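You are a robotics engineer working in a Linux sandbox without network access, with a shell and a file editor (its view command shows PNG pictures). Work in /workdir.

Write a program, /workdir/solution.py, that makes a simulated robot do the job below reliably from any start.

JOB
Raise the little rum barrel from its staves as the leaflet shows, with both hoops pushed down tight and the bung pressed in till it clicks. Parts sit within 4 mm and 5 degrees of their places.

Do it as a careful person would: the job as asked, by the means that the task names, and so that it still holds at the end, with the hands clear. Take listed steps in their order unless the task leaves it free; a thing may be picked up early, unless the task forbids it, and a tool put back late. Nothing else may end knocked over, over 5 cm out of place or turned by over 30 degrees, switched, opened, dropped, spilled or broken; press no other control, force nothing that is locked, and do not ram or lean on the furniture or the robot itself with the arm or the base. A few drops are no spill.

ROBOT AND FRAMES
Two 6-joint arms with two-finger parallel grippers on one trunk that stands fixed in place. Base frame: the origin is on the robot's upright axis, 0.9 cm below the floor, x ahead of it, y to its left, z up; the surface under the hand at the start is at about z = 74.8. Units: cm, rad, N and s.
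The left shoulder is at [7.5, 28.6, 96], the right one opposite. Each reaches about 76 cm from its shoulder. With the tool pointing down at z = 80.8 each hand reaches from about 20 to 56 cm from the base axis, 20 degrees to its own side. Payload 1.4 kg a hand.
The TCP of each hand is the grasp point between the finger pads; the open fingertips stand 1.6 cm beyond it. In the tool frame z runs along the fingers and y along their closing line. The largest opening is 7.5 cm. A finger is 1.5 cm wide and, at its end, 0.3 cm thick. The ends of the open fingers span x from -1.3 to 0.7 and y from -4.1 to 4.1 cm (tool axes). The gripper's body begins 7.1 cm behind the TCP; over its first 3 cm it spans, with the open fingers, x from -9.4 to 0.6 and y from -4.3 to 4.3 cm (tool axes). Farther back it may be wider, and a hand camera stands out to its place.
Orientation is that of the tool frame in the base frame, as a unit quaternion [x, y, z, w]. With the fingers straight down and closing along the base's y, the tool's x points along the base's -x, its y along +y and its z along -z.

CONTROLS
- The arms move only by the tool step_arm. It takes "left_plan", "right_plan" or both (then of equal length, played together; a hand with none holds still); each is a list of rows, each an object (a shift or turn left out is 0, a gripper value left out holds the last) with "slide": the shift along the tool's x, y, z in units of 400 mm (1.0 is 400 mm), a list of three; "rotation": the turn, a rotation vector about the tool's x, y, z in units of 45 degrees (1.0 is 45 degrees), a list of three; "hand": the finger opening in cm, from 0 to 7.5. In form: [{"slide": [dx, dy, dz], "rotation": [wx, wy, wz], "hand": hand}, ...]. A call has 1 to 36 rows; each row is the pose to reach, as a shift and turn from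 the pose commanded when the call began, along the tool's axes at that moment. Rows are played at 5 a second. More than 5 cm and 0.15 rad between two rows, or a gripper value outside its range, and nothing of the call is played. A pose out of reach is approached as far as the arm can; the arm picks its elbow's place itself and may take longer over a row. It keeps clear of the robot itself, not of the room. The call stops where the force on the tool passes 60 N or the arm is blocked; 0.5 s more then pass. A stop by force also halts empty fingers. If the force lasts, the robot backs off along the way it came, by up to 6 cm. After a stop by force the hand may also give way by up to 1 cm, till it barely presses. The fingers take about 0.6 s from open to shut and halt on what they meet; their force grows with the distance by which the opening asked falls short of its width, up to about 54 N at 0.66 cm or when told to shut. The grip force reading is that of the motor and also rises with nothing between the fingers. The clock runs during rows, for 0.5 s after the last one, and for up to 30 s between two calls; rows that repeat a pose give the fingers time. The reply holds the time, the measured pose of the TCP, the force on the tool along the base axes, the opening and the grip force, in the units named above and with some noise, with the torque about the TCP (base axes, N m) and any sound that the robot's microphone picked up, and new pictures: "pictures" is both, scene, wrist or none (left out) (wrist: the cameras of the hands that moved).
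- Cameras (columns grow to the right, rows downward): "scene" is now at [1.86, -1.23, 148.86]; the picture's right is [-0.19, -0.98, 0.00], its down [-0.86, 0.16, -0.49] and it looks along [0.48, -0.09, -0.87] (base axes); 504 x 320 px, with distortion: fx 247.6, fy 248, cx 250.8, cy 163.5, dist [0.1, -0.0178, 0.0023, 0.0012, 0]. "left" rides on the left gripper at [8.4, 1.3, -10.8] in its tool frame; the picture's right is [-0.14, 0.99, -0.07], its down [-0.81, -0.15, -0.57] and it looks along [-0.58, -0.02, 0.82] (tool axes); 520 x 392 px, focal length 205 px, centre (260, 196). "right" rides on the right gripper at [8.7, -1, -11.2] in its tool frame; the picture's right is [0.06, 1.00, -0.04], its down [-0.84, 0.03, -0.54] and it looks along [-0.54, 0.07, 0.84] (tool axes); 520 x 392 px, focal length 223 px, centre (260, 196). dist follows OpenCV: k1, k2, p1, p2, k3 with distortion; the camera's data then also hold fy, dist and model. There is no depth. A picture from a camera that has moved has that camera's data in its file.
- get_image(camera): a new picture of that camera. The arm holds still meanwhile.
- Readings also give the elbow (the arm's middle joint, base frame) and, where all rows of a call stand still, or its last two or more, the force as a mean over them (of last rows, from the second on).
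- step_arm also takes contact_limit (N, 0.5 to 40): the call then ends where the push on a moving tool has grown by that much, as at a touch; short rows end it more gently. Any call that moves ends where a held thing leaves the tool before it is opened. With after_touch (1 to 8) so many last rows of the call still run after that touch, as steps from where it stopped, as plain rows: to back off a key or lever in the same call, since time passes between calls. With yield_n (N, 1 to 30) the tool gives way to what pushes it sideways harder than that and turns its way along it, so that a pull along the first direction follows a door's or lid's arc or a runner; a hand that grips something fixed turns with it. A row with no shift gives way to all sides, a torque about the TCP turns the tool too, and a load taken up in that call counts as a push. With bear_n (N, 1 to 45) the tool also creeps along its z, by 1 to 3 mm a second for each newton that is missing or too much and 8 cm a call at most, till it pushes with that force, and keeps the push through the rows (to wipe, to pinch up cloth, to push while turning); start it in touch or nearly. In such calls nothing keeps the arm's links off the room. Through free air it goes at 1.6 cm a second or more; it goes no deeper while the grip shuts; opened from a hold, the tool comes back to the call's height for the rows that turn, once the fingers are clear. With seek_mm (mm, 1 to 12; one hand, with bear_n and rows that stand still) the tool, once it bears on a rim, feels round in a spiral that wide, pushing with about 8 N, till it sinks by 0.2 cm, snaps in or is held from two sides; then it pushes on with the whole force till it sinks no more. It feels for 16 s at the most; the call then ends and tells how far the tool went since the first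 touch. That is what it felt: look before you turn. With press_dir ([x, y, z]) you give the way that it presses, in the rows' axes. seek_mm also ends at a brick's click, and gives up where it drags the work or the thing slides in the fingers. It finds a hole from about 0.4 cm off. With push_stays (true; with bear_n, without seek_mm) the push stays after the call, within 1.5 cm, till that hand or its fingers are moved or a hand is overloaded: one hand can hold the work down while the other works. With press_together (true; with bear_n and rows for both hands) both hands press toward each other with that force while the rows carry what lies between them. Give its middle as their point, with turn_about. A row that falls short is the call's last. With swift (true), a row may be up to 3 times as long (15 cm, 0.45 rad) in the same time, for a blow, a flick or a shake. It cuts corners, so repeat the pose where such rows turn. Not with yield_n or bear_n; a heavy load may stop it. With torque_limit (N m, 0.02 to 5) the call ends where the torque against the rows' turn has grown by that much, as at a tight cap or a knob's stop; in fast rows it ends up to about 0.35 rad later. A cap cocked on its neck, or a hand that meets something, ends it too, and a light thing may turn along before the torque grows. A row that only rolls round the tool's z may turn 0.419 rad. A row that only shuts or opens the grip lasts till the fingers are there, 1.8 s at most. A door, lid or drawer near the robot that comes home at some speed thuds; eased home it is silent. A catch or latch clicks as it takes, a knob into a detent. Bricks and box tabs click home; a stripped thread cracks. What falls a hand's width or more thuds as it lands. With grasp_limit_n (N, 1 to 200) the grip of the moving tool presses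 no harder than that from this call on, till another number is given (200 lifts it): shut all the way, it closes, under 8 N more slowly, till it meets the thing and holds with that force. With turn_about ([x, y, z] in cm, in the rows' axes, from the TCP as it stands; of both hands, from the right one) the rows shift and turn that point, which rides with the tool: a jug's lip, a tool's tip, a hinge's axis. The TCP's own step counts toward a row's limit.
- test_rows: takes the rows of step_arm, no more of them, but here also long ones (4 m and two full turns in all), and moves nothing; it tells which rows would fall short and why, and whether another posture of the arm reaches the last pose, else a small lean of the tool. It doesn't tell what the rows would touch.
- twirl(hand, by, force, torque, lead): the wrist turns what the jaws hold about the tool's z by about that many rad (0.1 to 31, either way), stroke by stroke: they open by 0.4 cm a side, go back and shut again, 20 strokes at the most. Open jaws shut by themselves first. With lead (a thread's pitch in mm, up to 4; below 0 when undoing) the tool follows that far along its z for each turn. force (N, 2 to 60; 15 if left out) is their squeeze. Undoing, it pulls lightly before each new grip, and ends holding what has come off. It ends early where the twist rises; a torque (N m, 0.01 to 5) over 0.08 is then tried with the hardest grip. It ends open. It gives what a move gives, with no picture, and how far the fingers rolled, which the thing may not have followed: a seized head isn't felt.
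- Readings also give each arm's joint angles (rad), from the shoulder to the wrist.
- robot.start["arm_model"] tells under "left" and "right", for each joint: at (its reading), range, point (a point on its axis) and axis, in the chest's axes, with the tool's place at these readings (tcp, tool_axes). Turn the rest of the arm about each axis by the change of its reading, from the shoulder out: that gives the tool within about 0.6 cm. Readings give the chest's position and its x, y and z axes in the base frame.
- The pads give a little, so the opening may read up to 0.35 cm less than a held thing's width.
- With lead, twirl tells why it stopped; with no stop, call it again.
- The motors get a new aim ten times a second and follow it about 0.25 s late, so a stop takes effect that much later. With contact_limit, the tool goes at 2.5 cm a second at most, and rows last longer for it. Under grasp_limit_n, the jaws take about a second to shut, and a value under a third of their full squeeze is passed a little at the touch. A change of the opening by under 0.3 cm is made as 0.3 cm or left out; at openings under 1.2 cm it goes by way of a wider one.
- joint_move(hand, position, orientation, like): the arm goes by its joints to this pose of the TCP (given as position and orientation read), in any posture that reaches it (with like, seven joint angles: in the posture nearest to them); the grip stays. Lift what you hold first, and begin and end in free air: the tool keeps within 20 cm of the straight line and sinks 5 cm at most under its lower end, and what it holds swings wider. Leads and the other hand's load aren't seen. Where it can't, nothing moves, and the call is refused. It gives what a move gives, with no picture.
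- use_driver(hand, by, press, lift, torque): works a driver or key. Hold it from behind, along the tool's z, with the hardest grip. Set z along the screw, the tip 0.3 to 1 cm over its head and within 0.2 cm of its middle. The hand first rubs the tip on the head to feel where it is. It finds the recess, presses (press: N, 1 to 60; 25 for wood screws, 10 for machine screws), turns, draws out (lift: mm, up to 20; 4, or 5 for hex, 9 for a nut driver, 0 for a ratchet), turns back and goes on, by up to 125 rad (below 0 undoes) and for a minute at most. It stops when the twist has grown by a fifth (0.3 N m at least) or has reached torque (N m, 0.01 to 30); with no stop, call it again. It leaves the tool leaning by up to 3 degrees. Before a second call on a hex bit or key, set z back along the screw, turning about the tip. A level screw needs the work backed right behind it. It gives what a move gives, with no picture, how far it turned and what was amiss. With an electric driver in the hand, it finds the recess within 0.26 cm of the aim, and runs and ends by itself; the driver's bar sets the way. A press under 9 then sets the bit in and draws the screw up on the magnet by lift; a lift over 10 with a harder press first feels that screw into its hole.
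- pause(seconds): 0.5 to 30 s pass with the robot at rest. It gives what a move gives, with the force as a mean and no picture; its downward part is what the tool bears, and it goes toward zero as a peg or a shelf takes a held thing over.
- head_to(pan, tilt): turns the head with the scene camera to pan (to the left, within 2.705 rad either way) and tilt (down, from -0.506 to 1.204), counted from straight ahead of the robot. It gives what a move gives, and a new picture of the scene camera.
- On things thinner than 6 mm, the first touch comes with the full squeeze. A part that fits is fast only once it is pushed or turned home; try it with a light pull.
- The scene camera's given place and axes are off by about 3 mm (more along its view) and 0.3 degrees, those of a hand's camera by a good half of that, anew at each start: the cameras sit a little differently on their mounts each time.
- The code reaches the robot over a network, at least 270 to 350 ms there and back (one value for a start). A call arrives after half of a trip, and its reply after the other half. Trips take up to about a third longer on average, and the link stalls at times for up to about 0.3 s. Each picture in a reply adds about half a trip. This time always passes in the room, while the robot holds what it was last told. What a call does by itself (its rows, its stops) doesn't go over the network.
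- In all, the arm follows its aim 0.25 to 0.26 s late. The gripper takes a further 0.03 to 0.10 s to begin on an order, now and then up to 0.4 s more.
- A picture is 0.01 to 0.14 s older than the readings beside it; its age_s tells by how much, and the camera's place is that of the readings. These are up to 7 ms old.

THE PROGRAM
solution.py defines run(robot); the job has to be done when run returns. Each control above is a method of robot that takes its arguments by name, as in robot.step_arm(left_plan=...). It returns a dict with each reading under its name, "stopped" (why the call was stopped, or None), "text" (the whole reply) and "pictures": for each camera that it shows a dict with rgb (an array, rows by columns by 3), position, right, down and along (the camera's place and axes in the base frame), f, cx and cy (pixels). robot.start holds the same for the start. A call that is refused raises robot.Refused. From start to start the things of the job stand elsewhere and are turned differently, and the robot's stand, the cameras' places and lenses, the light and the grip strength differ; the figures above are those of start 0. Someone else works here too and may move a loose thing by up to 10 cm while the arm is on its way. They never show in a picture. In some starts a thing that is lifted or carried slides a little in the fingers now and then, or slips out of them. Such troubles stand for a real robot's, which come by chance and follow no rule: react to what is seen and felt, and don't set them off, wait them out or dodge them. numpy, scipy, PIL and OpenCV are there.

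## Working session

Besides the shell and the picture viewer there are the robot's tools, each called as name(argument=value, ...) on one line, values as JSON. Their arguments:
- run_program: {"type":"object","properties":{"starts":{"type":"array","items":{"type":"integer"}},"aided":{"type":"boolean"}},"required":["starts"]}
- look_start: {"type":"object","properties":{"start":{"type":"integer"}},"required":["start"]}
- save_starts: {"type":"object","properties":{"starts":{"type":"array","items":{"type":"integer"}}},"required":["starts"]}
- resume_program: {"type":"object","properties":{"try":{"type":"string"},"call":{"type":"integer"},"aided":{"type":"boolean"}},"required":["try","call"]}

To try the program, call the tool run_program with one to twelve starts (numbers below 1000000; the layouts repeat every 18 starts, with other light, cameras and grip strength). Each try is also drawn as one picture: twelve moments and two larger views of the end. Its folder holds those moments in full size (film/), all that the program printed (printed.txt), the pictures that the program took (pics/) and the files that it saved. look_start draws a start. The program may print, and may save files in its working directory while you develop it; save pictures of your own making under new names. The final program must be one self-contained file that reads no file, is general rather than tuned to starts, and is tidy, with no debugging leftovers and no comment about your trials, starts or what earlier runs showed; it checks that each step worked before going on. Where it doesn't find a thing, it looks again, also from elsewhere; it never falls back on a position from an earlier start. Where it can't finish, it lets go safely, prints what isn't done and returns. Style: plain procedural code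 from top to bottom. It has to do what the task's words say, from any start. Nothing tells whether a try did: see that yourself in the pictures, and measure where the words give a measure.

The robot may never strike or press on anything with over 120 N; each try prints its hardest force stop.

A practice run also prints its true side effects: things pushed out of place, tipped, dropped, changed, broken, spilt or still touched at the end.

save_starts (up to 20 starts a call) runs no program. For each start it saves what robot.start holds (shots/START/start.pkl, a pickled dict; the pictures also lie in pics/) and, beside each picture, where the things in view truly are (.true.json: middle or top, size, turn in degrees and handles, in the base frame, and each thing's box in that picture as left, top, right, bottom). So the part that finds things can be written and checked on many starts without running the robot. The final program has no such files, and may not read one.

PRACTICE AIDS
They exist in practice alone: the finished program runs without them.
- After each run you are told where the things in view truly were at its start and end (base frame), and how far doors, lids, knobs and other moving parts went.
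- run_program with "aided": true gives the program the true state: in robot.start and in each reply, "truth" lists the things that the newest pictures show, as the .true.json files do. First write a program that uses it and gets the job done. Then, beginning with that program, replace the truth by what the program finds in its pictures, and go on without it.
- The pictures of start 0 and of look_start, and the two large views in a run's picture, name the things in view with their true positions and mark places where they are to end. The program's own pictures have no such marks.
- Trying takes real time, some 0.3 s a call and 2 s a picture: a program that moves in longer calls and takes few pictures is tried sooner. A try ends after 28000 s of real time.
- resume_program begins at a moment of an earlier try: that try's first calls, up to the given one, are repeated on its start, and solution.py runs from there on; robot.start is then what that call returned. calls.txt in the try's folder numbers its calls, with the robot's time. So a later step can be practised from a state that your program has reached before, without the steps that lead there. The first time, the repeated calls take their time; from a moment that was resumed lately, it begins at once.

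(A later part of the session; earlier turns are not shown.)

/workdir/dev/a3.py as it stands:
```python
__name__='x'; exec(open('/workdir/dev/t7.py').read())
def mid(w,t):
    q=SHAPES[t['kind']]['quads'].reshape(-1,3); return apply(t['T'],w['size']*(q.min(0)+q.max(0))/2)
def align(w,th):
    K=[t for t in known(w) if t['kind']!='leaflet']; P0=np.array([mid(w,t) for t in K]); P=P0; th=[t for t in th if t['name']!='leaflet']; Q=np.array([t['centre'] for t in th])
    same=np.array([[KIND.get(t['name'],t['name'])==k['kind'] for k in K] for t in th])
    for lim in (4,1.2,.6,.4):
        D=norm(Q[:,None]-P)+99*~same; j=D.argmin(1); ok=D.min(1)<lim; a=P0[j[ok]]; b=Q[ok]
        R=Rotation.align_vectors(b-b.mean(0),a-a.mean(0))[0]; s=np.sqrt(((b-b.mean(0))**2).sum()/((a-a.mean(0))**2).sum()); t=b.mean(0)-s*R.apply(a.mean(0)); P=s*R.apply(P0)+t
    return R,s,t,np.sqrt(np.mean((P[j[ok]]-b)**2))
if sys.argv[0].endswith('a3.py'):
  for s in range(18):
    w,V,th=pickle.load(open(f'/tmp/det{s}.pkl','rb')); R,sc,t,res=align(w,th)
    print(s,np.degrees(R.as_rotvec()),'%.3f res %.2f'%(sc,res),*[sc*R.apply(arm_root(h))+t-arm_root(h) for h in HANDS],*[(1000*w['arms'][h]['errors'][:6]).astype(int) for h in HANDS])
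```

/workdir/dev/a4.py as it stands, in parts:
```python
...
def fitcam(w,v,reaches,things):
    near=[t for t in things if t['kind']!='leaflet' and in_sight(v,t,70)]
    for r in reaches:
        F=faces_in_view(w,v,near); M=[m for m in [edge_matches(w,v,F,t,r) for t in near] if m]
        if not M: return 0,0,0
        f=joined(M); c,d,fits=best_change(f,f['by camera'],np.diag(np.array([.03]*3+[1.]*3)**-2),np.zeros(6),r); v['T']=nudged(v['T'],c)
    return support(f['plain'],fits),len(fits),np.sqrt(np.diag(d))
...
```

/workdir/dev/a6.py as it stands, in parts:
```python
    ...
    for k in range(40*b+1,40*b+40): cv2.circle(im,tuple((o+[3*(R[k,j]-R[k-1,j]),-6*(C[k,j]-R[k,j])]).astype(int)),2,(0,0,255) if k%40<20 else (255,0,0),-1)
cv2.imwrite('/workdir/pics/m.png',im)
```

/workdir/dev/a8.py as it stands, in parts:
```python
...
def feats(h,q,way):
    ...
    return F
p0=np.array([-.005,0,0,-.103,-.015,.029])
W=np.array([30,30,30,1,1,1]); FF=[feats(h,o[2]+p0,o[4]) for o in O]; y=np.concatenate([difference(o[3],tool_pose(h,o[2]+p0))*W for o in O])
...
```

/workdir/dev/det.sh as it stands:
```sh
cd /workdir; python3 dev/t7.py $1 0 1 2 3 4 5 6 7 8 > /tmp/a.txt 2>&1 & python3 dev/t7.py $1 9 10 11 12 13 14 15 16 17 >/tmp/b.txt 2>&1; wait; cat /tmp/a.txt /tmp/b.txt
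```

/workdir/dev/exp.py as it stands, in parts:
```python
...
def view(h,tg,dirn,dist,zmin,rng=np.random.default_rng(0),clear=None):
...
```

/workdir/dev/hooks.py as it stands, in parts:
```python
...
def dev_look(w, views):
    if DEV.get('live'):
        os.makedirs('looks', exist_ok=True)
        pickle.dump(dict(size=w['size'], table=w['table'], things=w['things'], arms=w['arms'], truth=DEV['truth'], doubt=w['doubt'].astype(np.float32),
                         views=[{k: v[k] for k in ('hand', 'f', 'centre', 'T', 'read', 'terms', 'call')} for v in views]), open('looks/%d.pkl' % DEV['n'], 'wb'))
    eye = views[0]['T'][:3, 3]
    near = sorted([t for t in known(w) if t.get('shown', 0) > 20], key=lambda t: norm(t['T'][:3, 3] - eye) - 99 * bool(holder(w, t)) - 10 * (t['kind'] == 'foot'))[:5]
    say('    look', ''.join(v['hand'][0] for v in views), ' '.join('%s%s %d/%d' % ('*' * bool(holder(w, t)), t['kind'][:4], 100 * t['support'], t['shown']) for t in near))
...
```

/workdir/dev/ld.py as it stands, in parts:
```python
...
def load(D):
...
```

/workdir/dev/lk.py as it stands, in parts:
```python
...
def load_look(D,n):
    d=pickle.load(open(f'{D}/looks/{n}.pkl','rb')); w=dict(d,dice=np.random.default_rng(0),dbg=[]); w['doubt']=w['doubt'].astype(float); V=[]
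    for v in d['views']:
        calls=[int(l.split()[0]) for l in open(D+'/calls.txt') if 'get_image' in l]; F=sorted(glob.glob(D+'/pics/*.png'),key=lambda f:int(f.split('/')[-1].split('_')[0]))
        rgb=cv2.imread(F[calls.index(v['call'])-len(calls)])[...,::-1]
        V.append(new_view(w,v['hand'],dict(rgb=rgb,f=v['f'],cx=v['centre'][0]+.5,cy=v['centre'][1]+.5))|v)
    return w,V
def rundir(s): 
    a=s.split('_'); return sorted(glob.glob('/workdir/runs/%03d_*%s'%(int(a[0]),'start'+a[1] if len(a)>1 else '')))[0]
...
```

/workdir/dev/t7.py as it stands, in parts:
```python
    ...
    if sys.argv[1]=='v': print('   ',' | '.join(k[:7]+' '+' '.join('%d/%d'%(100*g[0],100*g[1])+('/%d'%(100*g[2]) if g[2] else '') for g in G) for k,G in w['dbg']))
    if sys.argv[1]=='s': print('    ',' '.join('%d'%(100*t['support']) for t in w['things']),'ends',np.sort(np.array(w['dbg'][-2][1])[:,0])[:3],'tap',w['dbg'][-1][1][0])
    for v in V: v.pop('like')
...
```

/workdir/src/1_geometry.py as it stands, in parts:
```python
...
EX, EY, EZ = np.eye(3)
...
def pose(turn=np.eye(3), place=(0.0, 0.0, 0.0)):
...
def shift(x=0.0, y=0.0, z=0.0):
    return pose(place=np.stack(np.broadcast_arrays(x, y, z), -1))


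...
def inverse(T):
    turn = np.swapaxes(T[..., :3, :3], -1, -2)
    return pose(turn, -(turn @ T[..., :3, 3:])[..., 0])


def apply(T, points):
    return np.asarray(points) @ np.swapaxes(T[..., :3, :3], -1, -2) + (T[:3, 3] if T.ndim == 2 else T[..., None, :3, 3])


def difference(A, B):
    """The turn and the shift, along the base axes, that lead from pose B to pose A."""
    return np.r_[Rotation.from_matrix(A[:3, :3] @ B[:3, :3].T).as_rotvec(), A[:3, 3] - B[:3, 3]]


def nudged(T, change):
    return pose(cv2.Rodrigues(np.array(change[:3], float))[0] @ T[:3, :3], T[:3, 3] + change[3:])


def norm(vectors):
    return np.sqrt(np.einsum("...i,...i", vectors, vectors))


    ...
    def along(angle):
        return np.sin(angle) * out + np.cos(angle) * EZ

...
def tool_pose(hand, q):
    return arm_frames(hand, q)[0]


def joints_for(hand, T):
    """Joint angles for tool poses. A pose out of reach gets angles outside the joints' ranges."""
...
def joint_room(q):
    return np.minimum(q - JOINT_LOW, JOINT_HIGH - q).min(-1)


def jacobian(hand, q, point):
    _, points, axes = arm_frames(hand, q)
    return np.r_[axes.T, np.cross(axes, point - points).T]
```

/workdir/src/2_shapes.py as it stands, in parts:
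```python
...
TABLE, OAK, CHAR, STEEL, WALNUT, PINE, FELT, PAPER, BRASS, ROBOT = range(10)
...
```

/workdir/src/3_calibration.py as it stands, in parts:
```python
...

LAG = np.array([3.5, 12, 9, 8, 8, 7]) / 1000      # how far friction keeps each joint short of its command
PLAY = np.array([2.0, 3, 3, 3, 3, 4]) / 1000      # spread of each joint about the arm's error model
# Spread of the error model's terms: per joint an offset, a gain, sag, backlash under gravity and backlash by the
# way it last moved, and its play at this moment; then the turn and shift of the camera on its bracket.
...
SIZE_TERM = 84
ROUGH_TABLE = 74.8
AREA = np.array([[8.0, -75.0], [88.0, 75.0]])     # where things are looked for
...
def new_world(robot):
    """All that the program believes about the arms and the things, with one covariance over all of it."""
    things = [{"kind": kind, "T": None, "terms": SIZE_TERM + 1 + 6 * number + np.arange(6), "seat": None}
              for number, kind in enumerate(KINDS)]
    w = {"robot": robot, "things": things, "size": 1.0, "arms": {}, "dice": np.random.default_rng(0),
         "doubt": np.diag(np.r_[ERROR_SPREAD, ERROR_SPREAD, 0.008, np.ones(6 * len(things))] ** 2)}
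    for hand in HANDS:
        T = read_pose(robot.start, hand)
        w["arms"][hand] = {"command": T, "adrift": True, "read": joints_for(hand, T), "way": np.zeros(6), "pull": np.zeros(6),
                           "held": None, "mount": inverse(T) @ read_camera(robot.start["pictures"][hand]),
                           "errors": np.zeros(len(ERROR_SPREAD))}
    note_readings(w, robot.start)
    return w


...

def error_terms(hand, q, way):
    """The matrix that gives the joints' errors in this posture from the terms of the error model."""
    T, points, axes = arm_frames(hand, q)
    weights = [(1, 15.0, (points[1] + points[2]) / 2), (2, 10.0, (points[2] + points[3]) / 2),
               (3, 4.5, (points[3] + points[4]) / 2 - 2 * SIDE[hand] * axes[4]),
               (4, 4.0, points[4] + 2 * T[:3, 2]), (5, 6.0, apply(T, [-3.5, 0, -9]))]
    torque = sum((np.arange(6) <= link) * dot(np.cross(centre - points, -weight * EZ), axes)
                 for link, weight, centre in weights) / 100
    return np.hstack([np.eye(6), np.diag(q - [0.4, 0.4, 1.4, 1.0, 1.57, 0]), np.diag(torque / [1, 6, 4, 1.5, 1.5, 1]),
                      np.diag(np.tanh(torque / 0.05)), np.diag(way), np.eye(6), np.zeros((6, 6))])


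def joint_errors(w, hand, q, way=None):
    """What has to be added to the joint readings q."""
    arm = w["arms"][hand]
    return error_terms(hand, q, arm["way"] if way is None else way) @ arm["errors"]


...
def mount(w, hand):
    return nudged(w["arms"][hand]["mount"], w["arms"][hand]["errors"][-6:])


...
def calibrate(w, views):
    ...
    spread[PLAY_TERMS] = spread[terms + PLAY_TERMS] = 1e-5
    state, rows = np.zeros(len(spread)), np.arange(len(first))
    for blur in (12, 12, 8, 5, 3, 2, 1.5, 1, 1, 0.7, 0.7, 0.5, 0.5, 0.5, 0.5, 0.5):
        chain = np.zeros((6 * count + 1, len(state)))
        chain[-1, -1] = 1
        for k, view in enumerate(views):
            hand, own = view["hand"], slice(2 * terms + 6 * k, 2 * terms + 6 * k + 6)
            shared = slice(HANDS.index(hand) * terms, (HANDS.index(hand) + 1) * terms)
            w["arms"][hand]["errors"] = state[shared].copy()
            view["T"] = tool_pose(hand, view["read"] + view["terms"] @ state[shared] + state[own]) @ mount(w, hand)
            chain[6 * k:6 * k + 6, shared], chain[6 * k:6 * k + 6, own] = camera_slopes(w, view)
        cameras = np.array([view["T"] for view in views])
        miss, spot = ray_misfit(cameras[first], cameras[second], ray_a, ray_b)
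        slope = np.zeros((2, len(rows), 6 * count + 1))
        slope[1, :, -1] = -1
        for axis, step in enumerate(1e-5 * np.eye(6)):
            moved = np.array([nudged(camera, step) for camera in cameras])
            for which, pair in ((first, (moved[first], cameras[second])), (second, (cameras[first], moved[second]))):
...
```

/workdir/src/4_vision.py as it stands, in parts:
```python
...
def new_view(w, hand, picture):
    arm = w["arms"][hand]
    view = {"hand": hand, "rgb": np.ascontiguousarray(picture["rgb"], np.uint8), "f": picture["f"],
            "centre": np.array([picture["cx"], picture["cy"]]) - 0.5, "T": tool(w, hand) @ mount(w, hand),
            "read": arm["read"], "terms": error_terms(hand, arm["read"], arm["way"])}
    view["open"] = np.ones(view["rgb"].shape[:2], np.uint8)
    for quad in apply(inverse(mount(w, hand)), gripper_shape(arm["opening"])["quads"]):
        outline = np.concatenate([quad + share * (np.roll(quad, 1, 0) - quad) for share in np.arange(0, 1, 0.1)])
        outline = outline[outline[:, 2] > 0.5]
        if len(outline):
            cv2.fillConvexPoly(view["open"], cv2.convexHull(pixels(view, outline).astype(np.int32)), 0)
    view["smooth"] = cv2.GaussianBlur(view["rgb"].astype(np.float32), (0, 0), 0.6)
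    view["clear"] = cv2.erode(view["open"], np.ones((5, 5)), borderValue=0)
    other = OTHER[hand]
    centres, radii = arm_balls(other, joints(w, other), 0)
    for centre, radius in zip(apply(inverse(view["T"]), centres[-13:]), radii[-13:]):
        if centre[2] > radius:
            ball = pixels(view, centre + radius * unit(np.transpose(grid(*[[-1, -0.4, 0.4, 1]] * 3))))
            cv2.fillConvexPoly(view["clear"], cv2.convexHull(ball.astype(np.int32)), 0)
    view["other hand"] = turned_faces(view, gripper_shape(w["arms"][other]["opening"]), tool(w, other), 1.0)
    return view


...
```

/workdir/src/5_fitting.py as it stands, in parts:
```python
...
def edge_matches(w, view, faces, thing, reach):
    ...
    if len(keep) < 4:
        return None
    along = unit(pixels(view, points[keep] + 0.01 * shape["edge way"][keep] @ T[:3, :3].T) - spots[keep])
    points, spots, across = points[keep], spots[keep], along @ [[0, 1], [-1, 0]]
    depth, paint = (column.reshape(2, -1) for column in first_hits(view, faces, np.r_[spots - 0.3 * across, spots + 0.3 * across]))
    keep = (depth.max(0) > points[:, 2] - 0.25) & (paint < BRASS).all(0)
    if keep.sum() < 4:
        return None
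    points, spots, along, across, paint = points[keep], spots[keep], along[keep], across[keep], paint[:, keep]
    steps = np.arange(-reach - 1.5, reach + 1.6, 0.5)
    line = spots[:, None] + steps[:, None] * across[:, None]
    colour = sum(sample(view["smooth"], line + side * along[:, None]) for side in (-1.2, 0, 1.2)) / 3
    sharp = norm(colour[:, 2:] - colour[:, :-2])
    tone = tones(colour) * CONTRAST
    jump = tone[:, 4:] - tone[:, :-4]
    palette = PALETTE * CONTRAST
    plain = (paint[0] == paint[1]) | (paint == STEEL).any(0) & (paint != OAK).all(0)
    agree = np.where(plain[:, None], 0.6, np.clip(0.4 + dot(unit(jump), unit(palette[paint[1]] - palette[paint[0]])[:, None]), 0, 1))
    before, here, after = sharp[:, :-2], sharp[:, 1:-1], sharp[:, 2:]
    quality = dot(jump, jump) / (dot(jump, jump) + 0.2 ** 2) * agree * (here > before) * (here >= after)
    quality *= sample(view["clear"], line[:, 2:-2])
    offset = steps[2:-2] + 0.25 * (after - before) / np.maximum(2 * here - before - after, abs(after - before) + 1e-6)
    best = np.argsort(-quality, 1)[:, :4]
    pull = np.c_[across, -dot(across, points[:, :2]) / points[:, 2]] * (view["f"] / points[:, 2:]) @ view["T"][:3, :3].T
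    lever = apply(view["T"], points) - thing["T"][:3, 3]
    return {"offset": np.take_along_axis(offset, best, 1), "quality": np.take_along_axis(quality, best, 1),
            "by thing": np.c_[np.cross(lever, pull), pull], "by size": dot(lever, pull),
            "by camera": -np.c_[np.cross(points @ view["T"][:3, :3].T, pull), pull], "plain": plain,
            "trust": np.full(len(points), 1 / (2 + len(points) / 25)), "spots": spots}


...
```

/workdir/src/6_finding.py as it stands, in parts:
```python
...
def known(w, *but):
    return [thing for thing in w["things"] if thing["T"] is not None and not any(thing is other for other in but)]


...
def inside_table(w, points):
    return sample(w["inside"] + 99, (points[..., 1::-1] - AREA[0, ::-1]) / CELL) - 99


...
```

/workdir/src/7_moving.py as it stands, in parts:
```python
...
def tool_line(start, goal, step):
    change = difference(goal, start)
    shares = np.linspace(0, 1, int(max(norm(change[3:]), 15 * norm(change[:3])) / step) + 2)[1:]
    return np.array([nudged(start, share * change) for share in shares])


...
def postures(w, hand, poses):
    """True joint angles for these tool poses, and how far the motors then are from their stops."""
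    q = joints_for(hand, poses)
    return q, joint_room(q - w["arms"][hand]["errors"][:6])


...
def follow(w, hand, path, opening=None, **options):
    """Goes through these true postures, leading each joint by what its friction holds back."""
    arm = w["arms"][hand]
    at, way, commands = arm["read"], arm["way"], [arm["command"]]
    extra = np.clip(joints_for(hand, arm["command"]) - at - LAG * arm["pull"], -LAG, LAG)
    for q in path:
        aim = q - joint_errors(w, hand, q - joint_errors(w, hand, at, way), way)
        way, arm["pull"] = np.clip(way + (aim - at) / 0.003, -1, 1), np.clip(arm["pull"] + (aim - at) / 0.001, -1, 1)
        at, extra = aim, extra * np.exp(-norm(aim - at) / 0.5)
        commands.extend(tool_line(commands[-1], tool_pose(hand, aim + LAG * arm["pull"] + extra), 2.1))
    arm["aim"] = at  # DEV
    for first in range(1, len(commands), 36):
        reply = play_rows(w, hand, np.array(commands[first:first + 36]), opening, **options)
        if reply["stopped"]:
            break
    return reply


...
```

run_program(starts=[2,14], aided=true)

```text
start 2: the program ran to its end; ended at 372 s after 164 calls; force stops 0; side effects: none; picture: runs/017_start2/film.png
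truly, at the start (base frame, cm): barrel foot middle [52.7, 2.7, 76.2], turned -92.0 degrees; tap stave middle [39.2, 1.9, 75.9], turned -8.0 degrees; oak stave middle [66.5, 14.0, 74.8], turned 43.0 degrees; oak stave middle [30.0, 18.9, 74.8], turned -31.0 degrees; oak stave middle [36.7, 31.4, 74.8], turned -93.0 degrees; oak stave middle [35.0, -36.1, 74.8], turned 16.0 degrees; oak stave middle [46.7, -39.7, 74.8], turned 165.0 degrees; oak stave middle [69.2, 3.8, 74.8], turned 45.0 degrees; oak stave middle [40.5, -14.7, 74.8], turned 179.0 degrees; wide hoop middle [69.7, -31.4, 74.5], turned -42.0 degrees; small hoop middle [56.7, 38.5, 74.3], turned 178.0 degrees; barrel head middle [37.5, 0.4, 74.8], turned -55.0 degrees; barrel bung middle [31.4, -12.3, 75.0], turned -174.0 degrees; bung block middle [42.6, -29.4, 76.6], turned -110.0 degrees; stave block middle [48.5, 20.8, 77.4], turned -80.0 degrees; stave block middle [56.9, -13.0, 75.2], turned -55.0 degrees
truly, at the end (base frame, cm): barrel foot middle [52.7, 2.7, 76.2], turned -92.0 degrees; tap stave middle [39.2, 1.9, 75.9], turned -8.0 degrees; oak stave middle [66.5, 14.0, 74.8], turned 43.0 degrees; oak stave middle [30.0, 18.9, 74.8], turned -31.0 degrees; oak stave middle [36.7, 31.4, 74.8], turned -93.0 degrees; oak stave middle [35.0, -36.1, 74.8], turned 16.0 degrees; oak stave middle [46.7, -39.7, 74.8], turned 165.0 degrees; oak stave middle [69.2, 3.8, 74.8], turned 45.0 degrees; oak stave middle [40.5, -14.7, 74.8], turned 179.0 degrees; wide hoop middle [69.7, -31.4, 74.5], turned -42.0 degrees; small hoop middle [56.7, 38.5, 74.3], turned 178.0 degrees; barrel head middle [37.5, 0.4, 74.8], turned -55.0 degrees; barrel bung middle [31.4, -12.3, 75.0], turned -174.0 degrees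; bung block middle [42.6, -29.4, 76.6], turned -110.0 degrees; stave block middle [48.5, 20.8, 77.4], turned -80.0 degrees

start 14: the program ran to its end; ended at 375 s after 167 calls; force stops 0; side effects: none; picture: runs/017_start14/film.png
truly, at the start (base frame, cm): barrel foot middle [58.7, -0.7, 77.1], turned 107.0 degrees; tap stave middle [51.5, 21.2, 82.8], turned -1.0 degrees; oak stave middle [66.2, 23.7, 75.6], turned -164.0 degrees; oak stave middle [30.2, 16.9, 75.6], turned 40.0 degrees; oak stave middle [45.2, 35.6, 75.6], turned 2.0 degrees; oak stave middle [37.4, 8.5, 75.6], turned -57.0 degrees; oak stave middle [28.3, -19.0, 75.6], turned -36.0 degrees; oak stave middle [63.0, -29.5, 76.9], turned 22.0 degrees; oak stave middle [60.2, -31.1, 75.8], turned -67.0 degrees; wide hoop middle [55.8, 32.7, 75.3], turned -93.0 degrees; small hoop middle [48.3, -34.3, 75.1], turned -101.0 degrees; barrel head middle [32.0, -0.7, 75.6], turned -20.0 degrees; barrel bung middle [33.7, -22.5, 75.9], turned -120.0 degrees; stave block middle [47.8, -16.7, 76.0], turned -96.0 degrees; bung block middle [35.4, -29.3, 75.5], turned -58.0 degrees; stave block middle [51.2, 18.2, 76.0], turned -96.0 degrees
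truly, at the end (base frame, cm): barrel foot middle [58.7, -0.7, 77.1], turned 107.0 degrees; tap stave middle [51.5, 21.2, 82.8], turned -1.0 degrees; oak stave middle [66.2, 23.7, 75.6], turned -164.0 degrees; oak stave middle [30.2, 16.9, 75.6], turned 40.0 degrees; oak stave middle [45.2, 35.6, 75.6], turned 2.0 degrees; oak stave middle [37.4, 8.5, 75.6], turned -57.0 degrees; oak stave middle [28.3, -19.0, 75.6], turned -36.0 degrees; oak stave middle [63.0, -29.5, 76.9], turned 22.0 degrees; oak stave middle [60.2, -31.1, 75.8], turned -67.0 degrees; wide hoop middle [55.8, 32.7, 75.3], turned -93.0 degrees; small hoop middle [48.3, -34.3, 75.1], turned -101.0 degrees; barrel head middle [32.0, -0.7, 75.6], turned -20.0 degrees; barrel bung middle [33.7, -22.5, 75.9], turned -120.0 degrees; bung block middle [35.4, -29.3, 75.5], turned -58.0 degrees; stave block middle [47.8, -16.7, 76.0], turned -96.0 degrees; stave block middle [51.2, 18.2, 76.0], turned -96.0 degrees
```

```bash
cd /workdir && cat > dev/a9.py <<'E'
exec(open('/workdir/dev/a4.py').read())
s=int(sys.argv[1]); D=rundir('17_%d'%s); w0=pickle.load(open(D+'/snap38.pkl','rb')); th=pickle.load(open(f'/tmp/det{s}.pkl','rb'))[2]
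R,sc,t,res=align(w0,th); O=[]
def tr(T): return pose(R.as_matrix()@T[:3,:3],sc*R.apply(T[:3,3])+t)
for n in sorted(int(f.split('/')[-1][:-4]) for f in glob.glob(D+'/looks/*'))[1:]:
    w,V=load_look(D,n); v=V[0]; sup,c,d=fitcam(w,v,(24,16,10,6,4,2,2),known(w))
    if sup>.75 and d[3:].max()<.2: O.append((n,v['hand'],v['read'],tr(v['T'])@inverse(w['arms'][v['hand']]['mount']),np.diag(v['terms'][:,24:30]),0))
w,V,th=pickle.load(open(f'/tmp/det{s}.pkl','rb')); R,sc,t,res=align(w,th)
O+=[(0,v['hand'],v['read'],tr(v['T'])@inverse(w['arms'][v['hand']]['mount']),np.diag(v['terms'][:,24:30]),False) for v in V]
pickle.dump(O,open(f'/tmp/cams{s}b.pkl','wb')); print(len(O))
E
python3 dev/a9.py 2 & python3 dev/a9.py 14; wait
python3 - <<'E'
p='/workdir/dev/a8.py'; s=open(p).read()
s=s[:s.index('p0=np.array')]+'''
SETS=[[o for o in pickle.load(open(f'/tmp/cams{s}b.pkl','rb')) if o[1]==h] for s,h in ((15,'right'),(2,'left'),(2,'right'),(14,'left'),(14,'right'))]
W=np.array([30,30,30,1,1,1]); XY=[]
for O in SETS:
    h=O[0][1]; p0=least_squares(lambda p:np.concatenate([difference(o[3],tool_pose(h,o[2]+np.r_[0,0,0,p]))[:3] for o in O]),np.zeros(3)).x; p0=np.r_[0,0,0,p0]
    FF=[feats(h,o[2]+p0,o[4]) for o in O]
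    XY.append(({k:np.concatenate([f[k]*W for f in FF]) for k in FF[0]},np.concatenate([difference(o[3],tool_pose(h,o[2]+p0))*W for o in O]),p0))
def fit(S):
    out=[]
    for X,y,_ in XY:
        A=np.array([X[k] for k in S]).T; c=np.linalg.lstsq(A,y,rcond=None)[0]; out.append((c,y-A@c))
    return np.array([c for c,_ in out]),np.concatenate([r for _,r in out])
if sys.argv[0].endswith('a8.py'):
  S=['off%d'%j for j in range(6)]+['root_t'+n for n in 'xyz']
  for it in range(14):
    c,r=fit(S); print(S[-1],r.reshape(-1,6).std(0))
    S.append(min(XY[0][0],key=lambda k:fit(S+[k])[1].std()))
  print([x[2][3].round(3) for x in XY])
  for k,v in zip(S,c.T): print(k,(1000*v).astype(int))
'''
open(p,'w').write(s)
E
python3 dev/a8.py
```

```text
76
75
root_tz [0.2  0.17 0.11 0.35 0.21 0.2 ]
exp2x [0.2  0.17 0.11 0.2  0.21 0.17]
way0 [0.2  0.17 0.08 0.2  0.15 0.16]
root_ry [0.16 0.16 0.07 0.19 0.15 0.14]
root_rx [0.14 0.14 0.07 0.18 0.13 0.14]
gb3 [0.14 0.12 0.07 0.17 0.13 0.12]
gain1 [0.14 0.09 0.07 0.17 0.12 0.1 ]
tool_tx [0.14 0.09 0.07 0.16 0.09 0.09]
sag4 [0.11 0.09 0.06 0.16 0.09 0.09]
tool_rz [0.11 0.09 0.06 0.15 0.08 0.09]
q_x4 [0.11 0.09 0.06 0.13 0.08 0.09]
tool_ry [0.09 0.09 0.06 0.13 0.08 0.09]
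tool_rx [0.09 0.08 0.05 0.13 0.08 0.09]
q_x3 [0.09 0.08 0.05 0.13 0.08 0.08]
[np.float64(-0.096), np.float64(0.092), np.float64(0.023), np.float64(-0.079), np.float64(-0.031)]
off0 [-13   0   1   6  -9]
off1 [ 9  6 10  1 12]
off2 [-4 19  5 -3  9]
off3 [ -2 -15  -2  -1  -5]
off4 [-13   2  -1  -5  -8]
off5 [ -4  40  22 -11 -20]
root_tx [-2435  2282   637 -2098  -531]
root_ty [ 128  149 -153   78 -355]
root_tz [ -60 -173 -288   34   13]
exp2x [ 1308 -1229   -20  1125   -66]
way0 [-3 -3 -2 -2 -2]
root_ry [-12 -14 -16  -2 -22]
root_rx [-9 -7  1  5 -1]
gb3 [5 5 4 3 5]
gain1 [11  8  4  4  3]
tool_tx [ -50   19  -70  -51 -231]
sag4 [21 21 12 22 23]
tool_rz [ -4  39 -20 -17  15]
q_x4 [-155  382   55  -29   -3]
tool_ry [ 3  0 -2  0 -1]
tool_rx [ 0  1 -2 -3  0]
q_x3 [  81 -218  -84 -142   40]
```

```bash
cd /workdir && cat > dev/a10.py <<'E'
exec(open('/workdir/dev/a8.py').read())
S=['off%d'%j for j in range(6)]+['root_t'+n for n in 'xyz']+'way0 root_ry root_rx gb3 gain1 tool_tx tool_ty tool_tz sag4 tool_rx tool_ry tool_rz'.split()
C=[-2.45,2.3,.64,-2.1,-.53]
def setup(kind,cap,pw):
    for O,(X,y,p0),c in zip(SETS,XY,C):
        col=[]
        for o in O:
            h,q=o[1],o[2]; T=tool_pose(h,q)
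            d=np.linalg.solve(jacobian(h,q,T[:3,3]),[0,0,0,c,0,0])
            if kind[1]=='t': d=d+p0
            if kind[1]=='d':
                J=jacobian(h,q,T[:3,3])*np.r_[[100]*3,1,1,1][:,None]; d=J.T@np.linalg.solve(J@J.T+np.eye(6)*2,[0,0,0,c,0,0])
            m=abs(d).max() if kind[0]=='m' else norm(d)
            col.append([0,0,0,(1+(m/cap)**pw)**(-1/pw),0,0])
        X['root_tx']=np.ravel(col)
best=(9,)
for kind in ('m-','n-','mt','nt','md','nd'):
  for pw in (3,20):
    R=[]
    for cap in np.arange(.1,.45,.02):
        setup(kind,cap,pw); R.append((fit(S)[1].reshape(-1,6).std(0)[3],kind,cap,pw))
    print(min(R)); best=min(best,min(R))
setup(*best[1:])
for it in range(5):
    c,r=fit(S); print(S[-1],r.reshape(-1,6).std(0)); S.append(min(XY[0][0],key=lambda k:fit(S+[k])[1].std()))
for k,v in zip(S,c.T): print(k,(1000*v).astype(int))
E
python3 dev/a10.py
```

```text
(np.float64(0.10520842382651896), 'm-', np.float64(0.2), 3)
(np.float64(0.08407752530773534), 'm-', np.float64(0.18000000000000002), 20)
(np.float64(0.10342055382974828), 'n-', np.float64(0.24000000000000002), 3)
(np.float64(0.0848598798076604), 'n-', np.float64(0.22000000000000003), 20)
(np.float64(0.1065371229420488), 'mt', np.float64(0.2), 3)
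(np.float64(0.08475118254313779), 'mt', np.float64(0.18000000000000002), 20)
(np.float64(0.11780251096839577), 'nt', np.float64(0.26), 3)
(np.float64(0.09072459375073842), 'nt', np.float64(0.26), 20)
(np.float64(0.11264686455236256), 'md', np.float64(0.18000000000000002), 3)
(np.float64(0.08426912431415172), 'md', np.float64(0.16000000000000003), 20)
(np.float64(0.11091879734710723), 'nd', np.float64(0.22000000000000003), 3)
(np.float64(0.08552351686274055), 'nd', np.float64(0.2), 20)
tool_rz [0.09 0.08 0.05 0.08 0.07 0.08]
sag3 [0.09 0.07 0.05 0.08 0.07 0.08]
gain2 [0.09 0.07 0.05 0.08 0.07 0.07]
exp2y [0.09 0.07 0.05 0.08 0.06 0.07]
exp2z [0.09 0.07 0.05 0.08 0.06 0.07]
off0 [-12   0   1   4  -9]
off1 [ 6  4 10 -1 12]
off2 [ 2 17  1 -3 11]
off3 [ -5 -12   0   0  -8]
off4 [-12   2  -1  -5  -8]
off5 [-21  31  18 -16 -19]
root_tx [-2353  2172   575 -1975  -546]
root_ty [ 210  217 -170   -4 -343]
root_tz [  48 -252 -237   69   41]
way0 [-2 -3 -2 -2 -2]
root_ry [-11 -14 -17  -2 -22]
root_rx [-8 -7  1  4  0]
gb3 [3 2 2 2 2]
gain1 [5 4 3 3 2]
tool_tx [ -20   11  -81  -31 -229]
tool_ty [ -8 -14   7   8  -7]
tool_tz [ 34  58 141 109 -24]
sag4 [22 22 16 27 23]
tool_rx [ 1  1 -2 -3  0]
tool_ry [ 3  0 -2  0 -1]
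tool_rz [ 13  30 -16 -21  15]
sag3 [ 9 12  7 11  9]
gain2 [-4 -5 -1 -2 -2]
exp2y [-219 -229    4   50    3]
exp2z [-375  -62  -40  -65  -16]
```

```bash
cd /workdir && python3 - <<'E'
p='src/3_calibration.py'; s=open(p).read()
a=s.index('# Spread of the error model'); b=s.index('ROUGH_TABLE =')
s=s[:a]+'''# The error model's terms, their usual values and their spread: per joint an offset, a gain, sag, backlash under
# gravity, backlash by the way it last moved and its play at this moment; then the turn and shift of the arm's root,
# and those of the camera on its bracket.
USUAL_ERRORS = np.r_[0, 6, 6, -5, 0, 0, 0, 3, -3, 0, 0, 0, 0, 0, 0, 10, 22, 0, 0, 0, 0, 2, 0, 0, -2, [0] * 12, -13, [0] * 10] / 1000
ERROR_SPREAD = np.r_[0.01, 0.01, 0.012, 0.05, 0.04, 0.05, [0.003] * 6, [0.005] * 6, [0.002] * 6, 0.001, [0.0005] * 5, PLAY,
                     0.006, 0.008, 0.002, [0.3] * 3, [0.004] * 3, [0.12] * 3]
PLAY_TERMS = np.arange(30, 36)
ARM_TERMS = {"left": np.arange(0, 48), "right": np.arange(48, 96)}      # places in the world's covariance
SIZE_TERM = 96
HAND_LENGTH = 23.5        # the readings make up for what the wrist's offset does over this length,
MOST_MADE_UP = 0.18       # as far as that takes no more than this of any joint
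'''+s[b:]
s=s.replace('"errors": np.zeros(len(ERROR_SPREAD))','"errors": USUAL_ERRORS.copy()')
s=s.replace('def error_terms(hand, q, way):','def error_terms(w, hand, q, way):')
s=s.replace('''    return np.hstack([np.eye(6), np.diag(q - [0.4, 0.4, 1.4, 1.0, 1.57, 0]), np.diag(torque / [1, 6, 4, 1.5, 1.5, 1]),
                      np.diag(np.tanh(torque / 0.05)), np.diag(way), np.eye(6), np.zeros((6, 6))])
''','''    rigid = np.linalg.inv(np.r_[axes.T, np.cross(axes, points[0] - points).T])
    rigid[:, 3:] /= max(1, abs(rigid[:, 3:] @ root_shift(w, hand)).max() / MOST_MADE_UP)
    return np.hstack([np.eye(6) + HAND_LENGTH * rigid * (np.arange(6) == 3), np.diag(q - [0.4, 0.4, 1.4, 1.0, 1.57, 0]),
                      np.diag(torque / [1, 6, 4, 1.5, 1.5, 1]), np.diag(np.tanh(torque / 0.05)), np.diag(way), np.eye(6),
                      rigid, np.zeros((6, 6))])
''')
s=s.replace('''def error_terms(w''','''def root_shift(w, hand):
    errors = w["arms"][hand]["errors"]
    return errors[-9:-6] + HAND_LENGTH * errors[3] * EX


def error_terms(w''')
s=s.replace('error_terms(hand, q, arm','error_terms(w, hand, q, arm')
s=s.replace('''            w["arms"][hand]["errors"] = state[shared].copy()
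            view["T"] = tool_pose(hand, view["read"] + view["terms"] @ state[shared] + state[own]) @ mount(w, hand)''','''            errors = w["arms"][hand]["errors"] = USUAL_ERRORS + state[shared]
            view["terms"] = error_terms(w, hand, view["read"], view["way"])
            view["T"] = tool_pose(hand, view["read"] + view["terms"] @ errors + state[own]) @ mount(w, hand)''')
open(p,'w').write(s)
p='src/4_vision.py'; s=open(p).read()
s=s.replace('''"terms": error_terms(hand, arm''','''"way": arm["way"], "terms": error_terms(w, hand, arm''')
open(p,'w').write(s)
p='src/5_fitting.py'; s=open(p).read()
s=s.replace('error_terms(hand, arm','error_terms(w, hand, arm')
open(p,'w').write(s)
E
sed -i "s/'read', 'terms', 'call'/'read', 'way', 'terms', 'call'/" dev/hooks.py
cat > dev/a11.py <<'E'
exec(open('/workdir/dev/ld.py').read())
from scipy.optimize import least_squares
SETS=[[o for o in pickle.load(open(f'/tmp/cams{s}b.pkl','rb')) if o[1]==h] for s,h in ((15,'right'),(2,'left'),(2,'right'),(14,'left'),(14,'right'))]
for MID,MOST_MADE_UP in ((0,.16),(0,.18),(0,.2),(.5,.18)):
  P=[];R=[]
  for O in SETS:
    h=O[0][1]
    def res(p):
        e=USUAL_ERRORS+p*ERROR_SPREAD; w=dict(arms={h:dict(errors=e)}); out=[]
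        for n,_,q,T,way,_ in O:
            d=error_terms(w,h,q,way)@e
            if MID: d=error_terms(w,h,q+MID*d,way)@e
            out.append(difference(T,tool_pose(h,q+d)@nudged(pose(),e[-6:]))*[400,400,400,12,12,12])
        return np.r_[np.ravel(out),p]
    f=least_squares(res,np.zeros(48),max_nfev=6,method='lm'); P.append(USUAL_ERRORS+f.x*ERROR_SPREAD); R.append(res(f.x)[:-48].reshape(-1,6).std(0)/[.4,.4,.4,1.2,1.2,1.2])
  print(MID,MOST_MADE_UP,np.mean(R,0),np.array(R)[:,3])
  if MOST_MADE_UP==.18: print(np.c_[np.mean(P,0).reshape(-1,6),np.std(P,0).reshape(-1,6)]*1000)
E
python3 dev/a11.py
```

```text
0 0.16 [2.38 2.08 1.39 0.5  0.51 0.6 ] [0.75 0.67 0.39 0.4  0.31]
0 0.18 [2.35 2.19 1.44 0.69 0.53 0.63] [0.98 0.81 0.39 0.96 0.31]
[[ -3.04   6.85  -0.6  -22.81  -9.53  27.32   7.21   4.88  13.1   64.21  14.64  27.07]
 [  0.07   4.02   1.35   1.66   0.49  -0.32   1.61   3.21   3.1    1.52   1.04   0.25]
 [  0.     3.41   3.39  11.93  20.     0.03   0.     2.27   2.15   2.17   1.5    0.47]
 [  0.     0.03  -0.18   1.94   0.72   0.07   0.     0.19   0.36   0.24   0.4    1.13]
 [ -2.73  -0.34  -0.19  -0.14  -0.35  -0.18   0.35   0.24   0.34   0.08   0.42   0.15]
 [ -0.12   0.08  -0.41  -0.37  -0.05   0.17   0.29   0.44   0.82   0.58   0.08   0.17]
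 [ -1.73 -16.31  -0.23 130.54  -7.16  -8.3    4.92   5.32   0.21 304.34 222.31 169.12]
 [ -0.46   0.27   0.25 -74.57 -21.72  50.37   2.04   2.18   0.62  83.12 100.92  59.31]]
0 0.2 [2.36 2.32 1.53 0.9  0.56 0.69] [1.48 1.15 0.39 1.19 0.31]
0.5 0.18 [2.32 2.1  1.54 0.73 0.53 0.65] [1.1  0.8  0.41 0.91 0.42]
[[ -3.45   6.85  -1.53 -22.32  -9.82  27.29   7.5    4.45  12.18  64.66  14.72  27.06]
 [ -1.41   3.33   0.35   0.99   0.47  -0.3    1.76   3.2    2.79   1.1    0.97   0.23]
 [  0.     3.19   3.23  10.64  19.67   0.07   0.     2.43   2.2    1.67   1.33   0.49]
 [  0.     0.03  -0.21   2.07   0.69   0.1    0.     0.18   0.34   0.2    0.39   1.12]
 [ -2.75  -0.34  -0.17  -0.17  -0.39  -0.18   0.28   0.26   0.25   0.09   0.41   0.19]
 [ -0.14   0.08  -0.47  -0.18  -0.06   0.17   0.3    0.4    0.76   0.56   0.08   0.17]
 [ -1.76 -15.28  -0.24  51.74  18.75 -39.07   4.82   5.56   0.23 294.21 248.74 149.72]
 [ -0.45   0.2    0.22 -79.81 -16.37  80.43   1.94   2.11   0.62  79.61 101.27  61.25]]
```

```bash
cd /workdir && python3 - <<'E'
p='src/3_calibration.py'; s=open(p).read()
s=s.replace('''USUAL_ERRORS = np.r_[0, 6, 6, -5, 0, 0, 0, 3, -3, 0, 0, 0, 0, 0, 0, 10, 22, 0, 0, 0, 0, 2, 0, 0, -2, [0] * 12, -13, [0] * 10] / 1000''',
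'''USUAL_ERRORS = np.ravel([[0, 7, 0, 0, 0, 0], [0, 4, 1, 2, 0, 0], [0, 3, 3, 12, 20, 0], [0, 0, 0, 2, 1, 0], [-2.7] + [-0.3] * 5,
                         [0] * 6, [0, -16, 0, 0, 0, 0], [0] * 6]) / 1000''')
s=s.replace('MOST_MADE_UP = 0.18 ','MOST_MADE_UP = 0.155').replace('np.array([2.0, 3, 3, 3, 3, 4]) / 1000 ','np.array([1.5, 2, 2, 3, 3, 3]) / 1000 ')
open(p,'w').write(s)
p='src/7_moving.py'; s=open(p).read()
s=s.replace('''    return q, joint_room(q - w["arms"][hand]["errors"][:6])
''','''    made_up = q - joints_for(hand, shift(*-root_shift(w, hand)) @ poses)
    read = q - w["arms"][hand]["errors"][:6] - made_up / np.maximum(abs(made_up).max(-1, keepdims=True) / MOST_MADE_UP, 1)
    return q, np.minimum(joint_room(read), joint_room(q + [0, 0, 0.1, 0, 0, 0]))
''')
open(p,'w').write(s)
import pickle,numpy as np,cv2
data=pickle.load(open('runs/015_start15/fric.pkl','rb')); C=np.array([d[0] for d in data])*1000; R=np.array([d[1] for d in data])*1000
im=np.full((400,1500,3),255,np.uint8)
np.set_printoptions(precision=2,suppress=True,linewidth=200)
K=np.array([k for k in range(80) if k%40])
for j in range(6):
    o=np.array([125+250*j,200])
    for y in (-20,-10,0,10,20): cv2.line(im,tuple(o+[-120,8*y]),tuple(o+[120,8*y]),(225,)*3); cv2.line(im,tuple(o+[4*y,-180]),tuple(o+[4*y,180]),(225,)*3)
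    for k in K: cv2.circle(im,tuple((o+[4*(C[k,j]-R[k-1,j]),-8*(R[k,j]-R[k-1,j])]).astype(int)),2,(0,0,255) if k%40<20 else (255,0,0),-1)
    L=C[K,j]-R[K-1,j]; D=R[K,j]-R[K-1,j]; m=abs(D)<6; A=np.c_[L,C[K-1,j]-R[K-1,j],K*0+1][m]; c=np.linalg.lstsq(A,D[m],rcond=None)[0]; print(j,c,(D[m]-A@c).std())
cv2.imwrite('/workdir/pics/m.png',im)
E
```

```text
0 [ 0.48 -0.25  0.1 ] 0.9748971415170972
1 [ 0.13 -0.04  0.17] 1.652869611625886
2 [ 0.24 -0.06 -0.29] 2.179597006620899
3 [ 0.23  0.01 -0.03] 1.8503024303871334
4 [ 0.27 -0.04  0.  ] 1.7760629630854414
5 [ 0.34 -0.03 -0.09] 1.6395710195678332
```

View /workdir/pics/m.png

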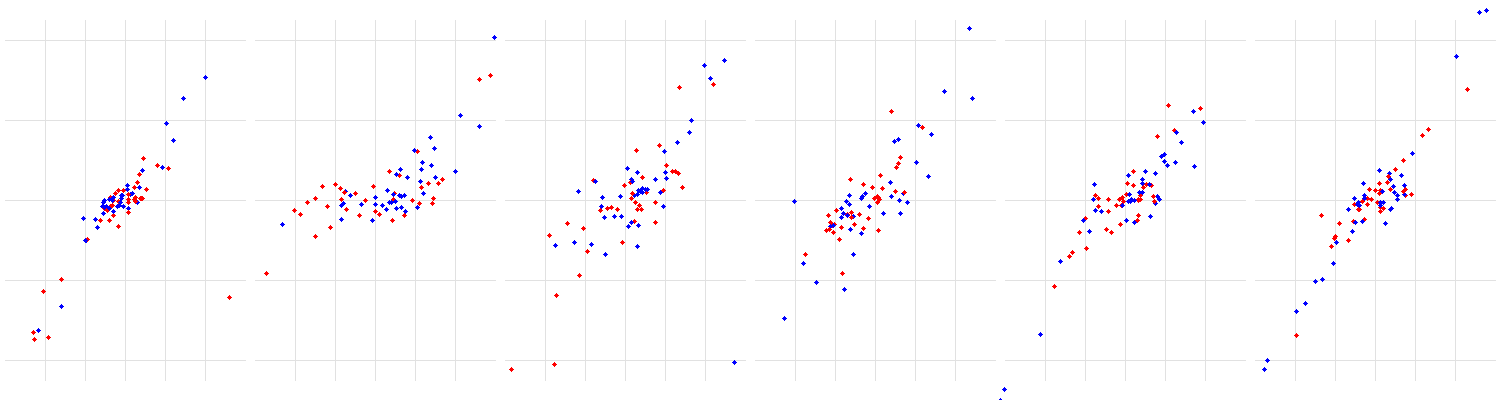

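```bash
cd /workdir && python3 - <<'E'
p='src/7_moving.py'; s=open(p).read()
a=s.index('    at, way, commands = arm["read"]'); b=s.index('    arm["aim"] = at')
s=s[:a]+'''    at, way, lead, commands = arm["read"], arm["way"], np.zeros(6), [arm["command"]]
    errors = joint_errors(w, hand, at)
    for q in path:
        errors = joint_errors(w, hand, q - joint_errors(w, hand, q - errors, way), way)
        way, lead = np.clip(way + (q - errors - at) / 0.003, -1, 1), np.clip(lead + 2.5 * (q - errors - at), -LAG, LAG)
        at = q - errors
        commands.extend(tool_line(commands[-1], tool_pose(hand, at + lead), 2.1))
'''+s[b:]
open(p,'w').write(s)
p='src/3_calibration.py'; s=open(p).read()
s=s.replace(''' "pull": np.zeros(6),
                           "held": None, "mount"''',''' "held": None,
                           "mount"''').replace("[3.5, 12, 9, 8, 8, 7]) / 1000 ","[4, 12, 9, 8, 8, 6]) / 1000   ")
open(p,'w').write(s)
p='src/5_fitting.py'; s=open(p).read()
s=s.replace('''    points, spots, along, across, paint = points[keep], spots[keep], along[keep], across[keep], paint[:, keep]
''','''    points, spots, along, across, paint = points[keep], spots[keep], along[keep], across[keep], paint[:, keep]
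    sight, eye = points @ view["T"][:3, :3].T, view["T"][:3, 3]
    before_room = (paint == TABLE).any(0) & (inside_table(w, eye + sight * (w["table"] - eye[2]) / np.minimum(sight[:, 2:], -0.01)) < 0)
''')
s=s.replace('''    plain = (paint[0] == paint[1]) | (paint''','''    plain = before_room | (paint[0] == paint[1]) | (paint''')
s=s.replace('''np.cross(points @ view["T"][:3, :3].T, pull)''','''np.cross(sight, pull)''')
open(p,'w').write(s)
p='dev/t7.py'; s=open(p).read()
s=s.replace(",'ends',np.sort(np.array(w['dbg'][-2][1])[:,0])[:3]","")
open(p,'w').write(s)
E
rm /tmp/cal*.pkl; sh dev/det.sh q | cut -c1-200; python3 dev/a3.py | cut -c1-80 | head -6
```

```text
0 14s size 0.992 ['[ 0.1 -1.1]']
1 10s size 0.990 ['[ 0.1 -0.2]']
2 16s size 0.991 ['[29.7  5.6]']
3 12s size 0.995 ['[ 0.  -2.6]']
4 10s size 0.994 ['[ 0.2 -0.4]']
5 18s size 0.987 ['[-0.1 -0.3]']
6 11s size 0.992 ['[ 0.1 -0.6]']
7 14s size 0.995 ['[15.6  1.9]']
8 12s size 0.990 ['[0.1 2.4]']
9 15s size 0.999 ['[-0.  -0.2]']
10 21s size 0.994 ['[-0.2 -0. ]', 'oak stave@[42.0, 17.9, 75.4] t91 d18.4']
11 16s size 0.991 ['[ 0.  -0.2]', 'oak stave@[48.9, -30.5, 76.0] t79 d1.5']
12 14s size 0.994 ['[-0.1  0.2]']
13 18s size 1.000 ['[-0.   0.4]']
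14 13s size 0.993 ['[ 0.1 -0.1]']
15 13s size 0.992 ['[ 0.1 -0.1]']
16 20s size 0.993 ['[ 0.  -0.6]', 'stave block@[40.4, 16.9, 75.3] t0 d1.6']
17 14s size 0.995 ['[-0.  -0.2]']
0 [-0.01  0.04 -0.35] 1.000 res 0.04 [ 0.36 -0.27 -0.4 ] [-0.01 -0.27 -0.39] [  
1 [-0.01 -0.02  0.46] 1.000 res 0.04 [-0.2   0.01 -0.35] [ 0.28 -0.01 -0.33] [ -
2 [-0.02  0.02 -0.03] 1.003 res 0.03 [ 0.13  0.06 -0.5 ] [ 0.09 -0.11 -0.48] [  
3 [0.08 0.02 0.16] 1.001 res 0.04 [-0.09 -0.01 -0.14] [ 0.07 -0.05 -0.22] [ -3  
4 [ 0.03 -0.18  0.14] 1.000 res 0.03 [-0.15 -0.1   0.1 ] [ 0.   -0.07  0.06] [  
5 [-0.02  0.05  0.1 ] 1.004 res 0.04 [-0.08  0.31 -0.33] [ 0.02  0.07 -0.31] [ -
```

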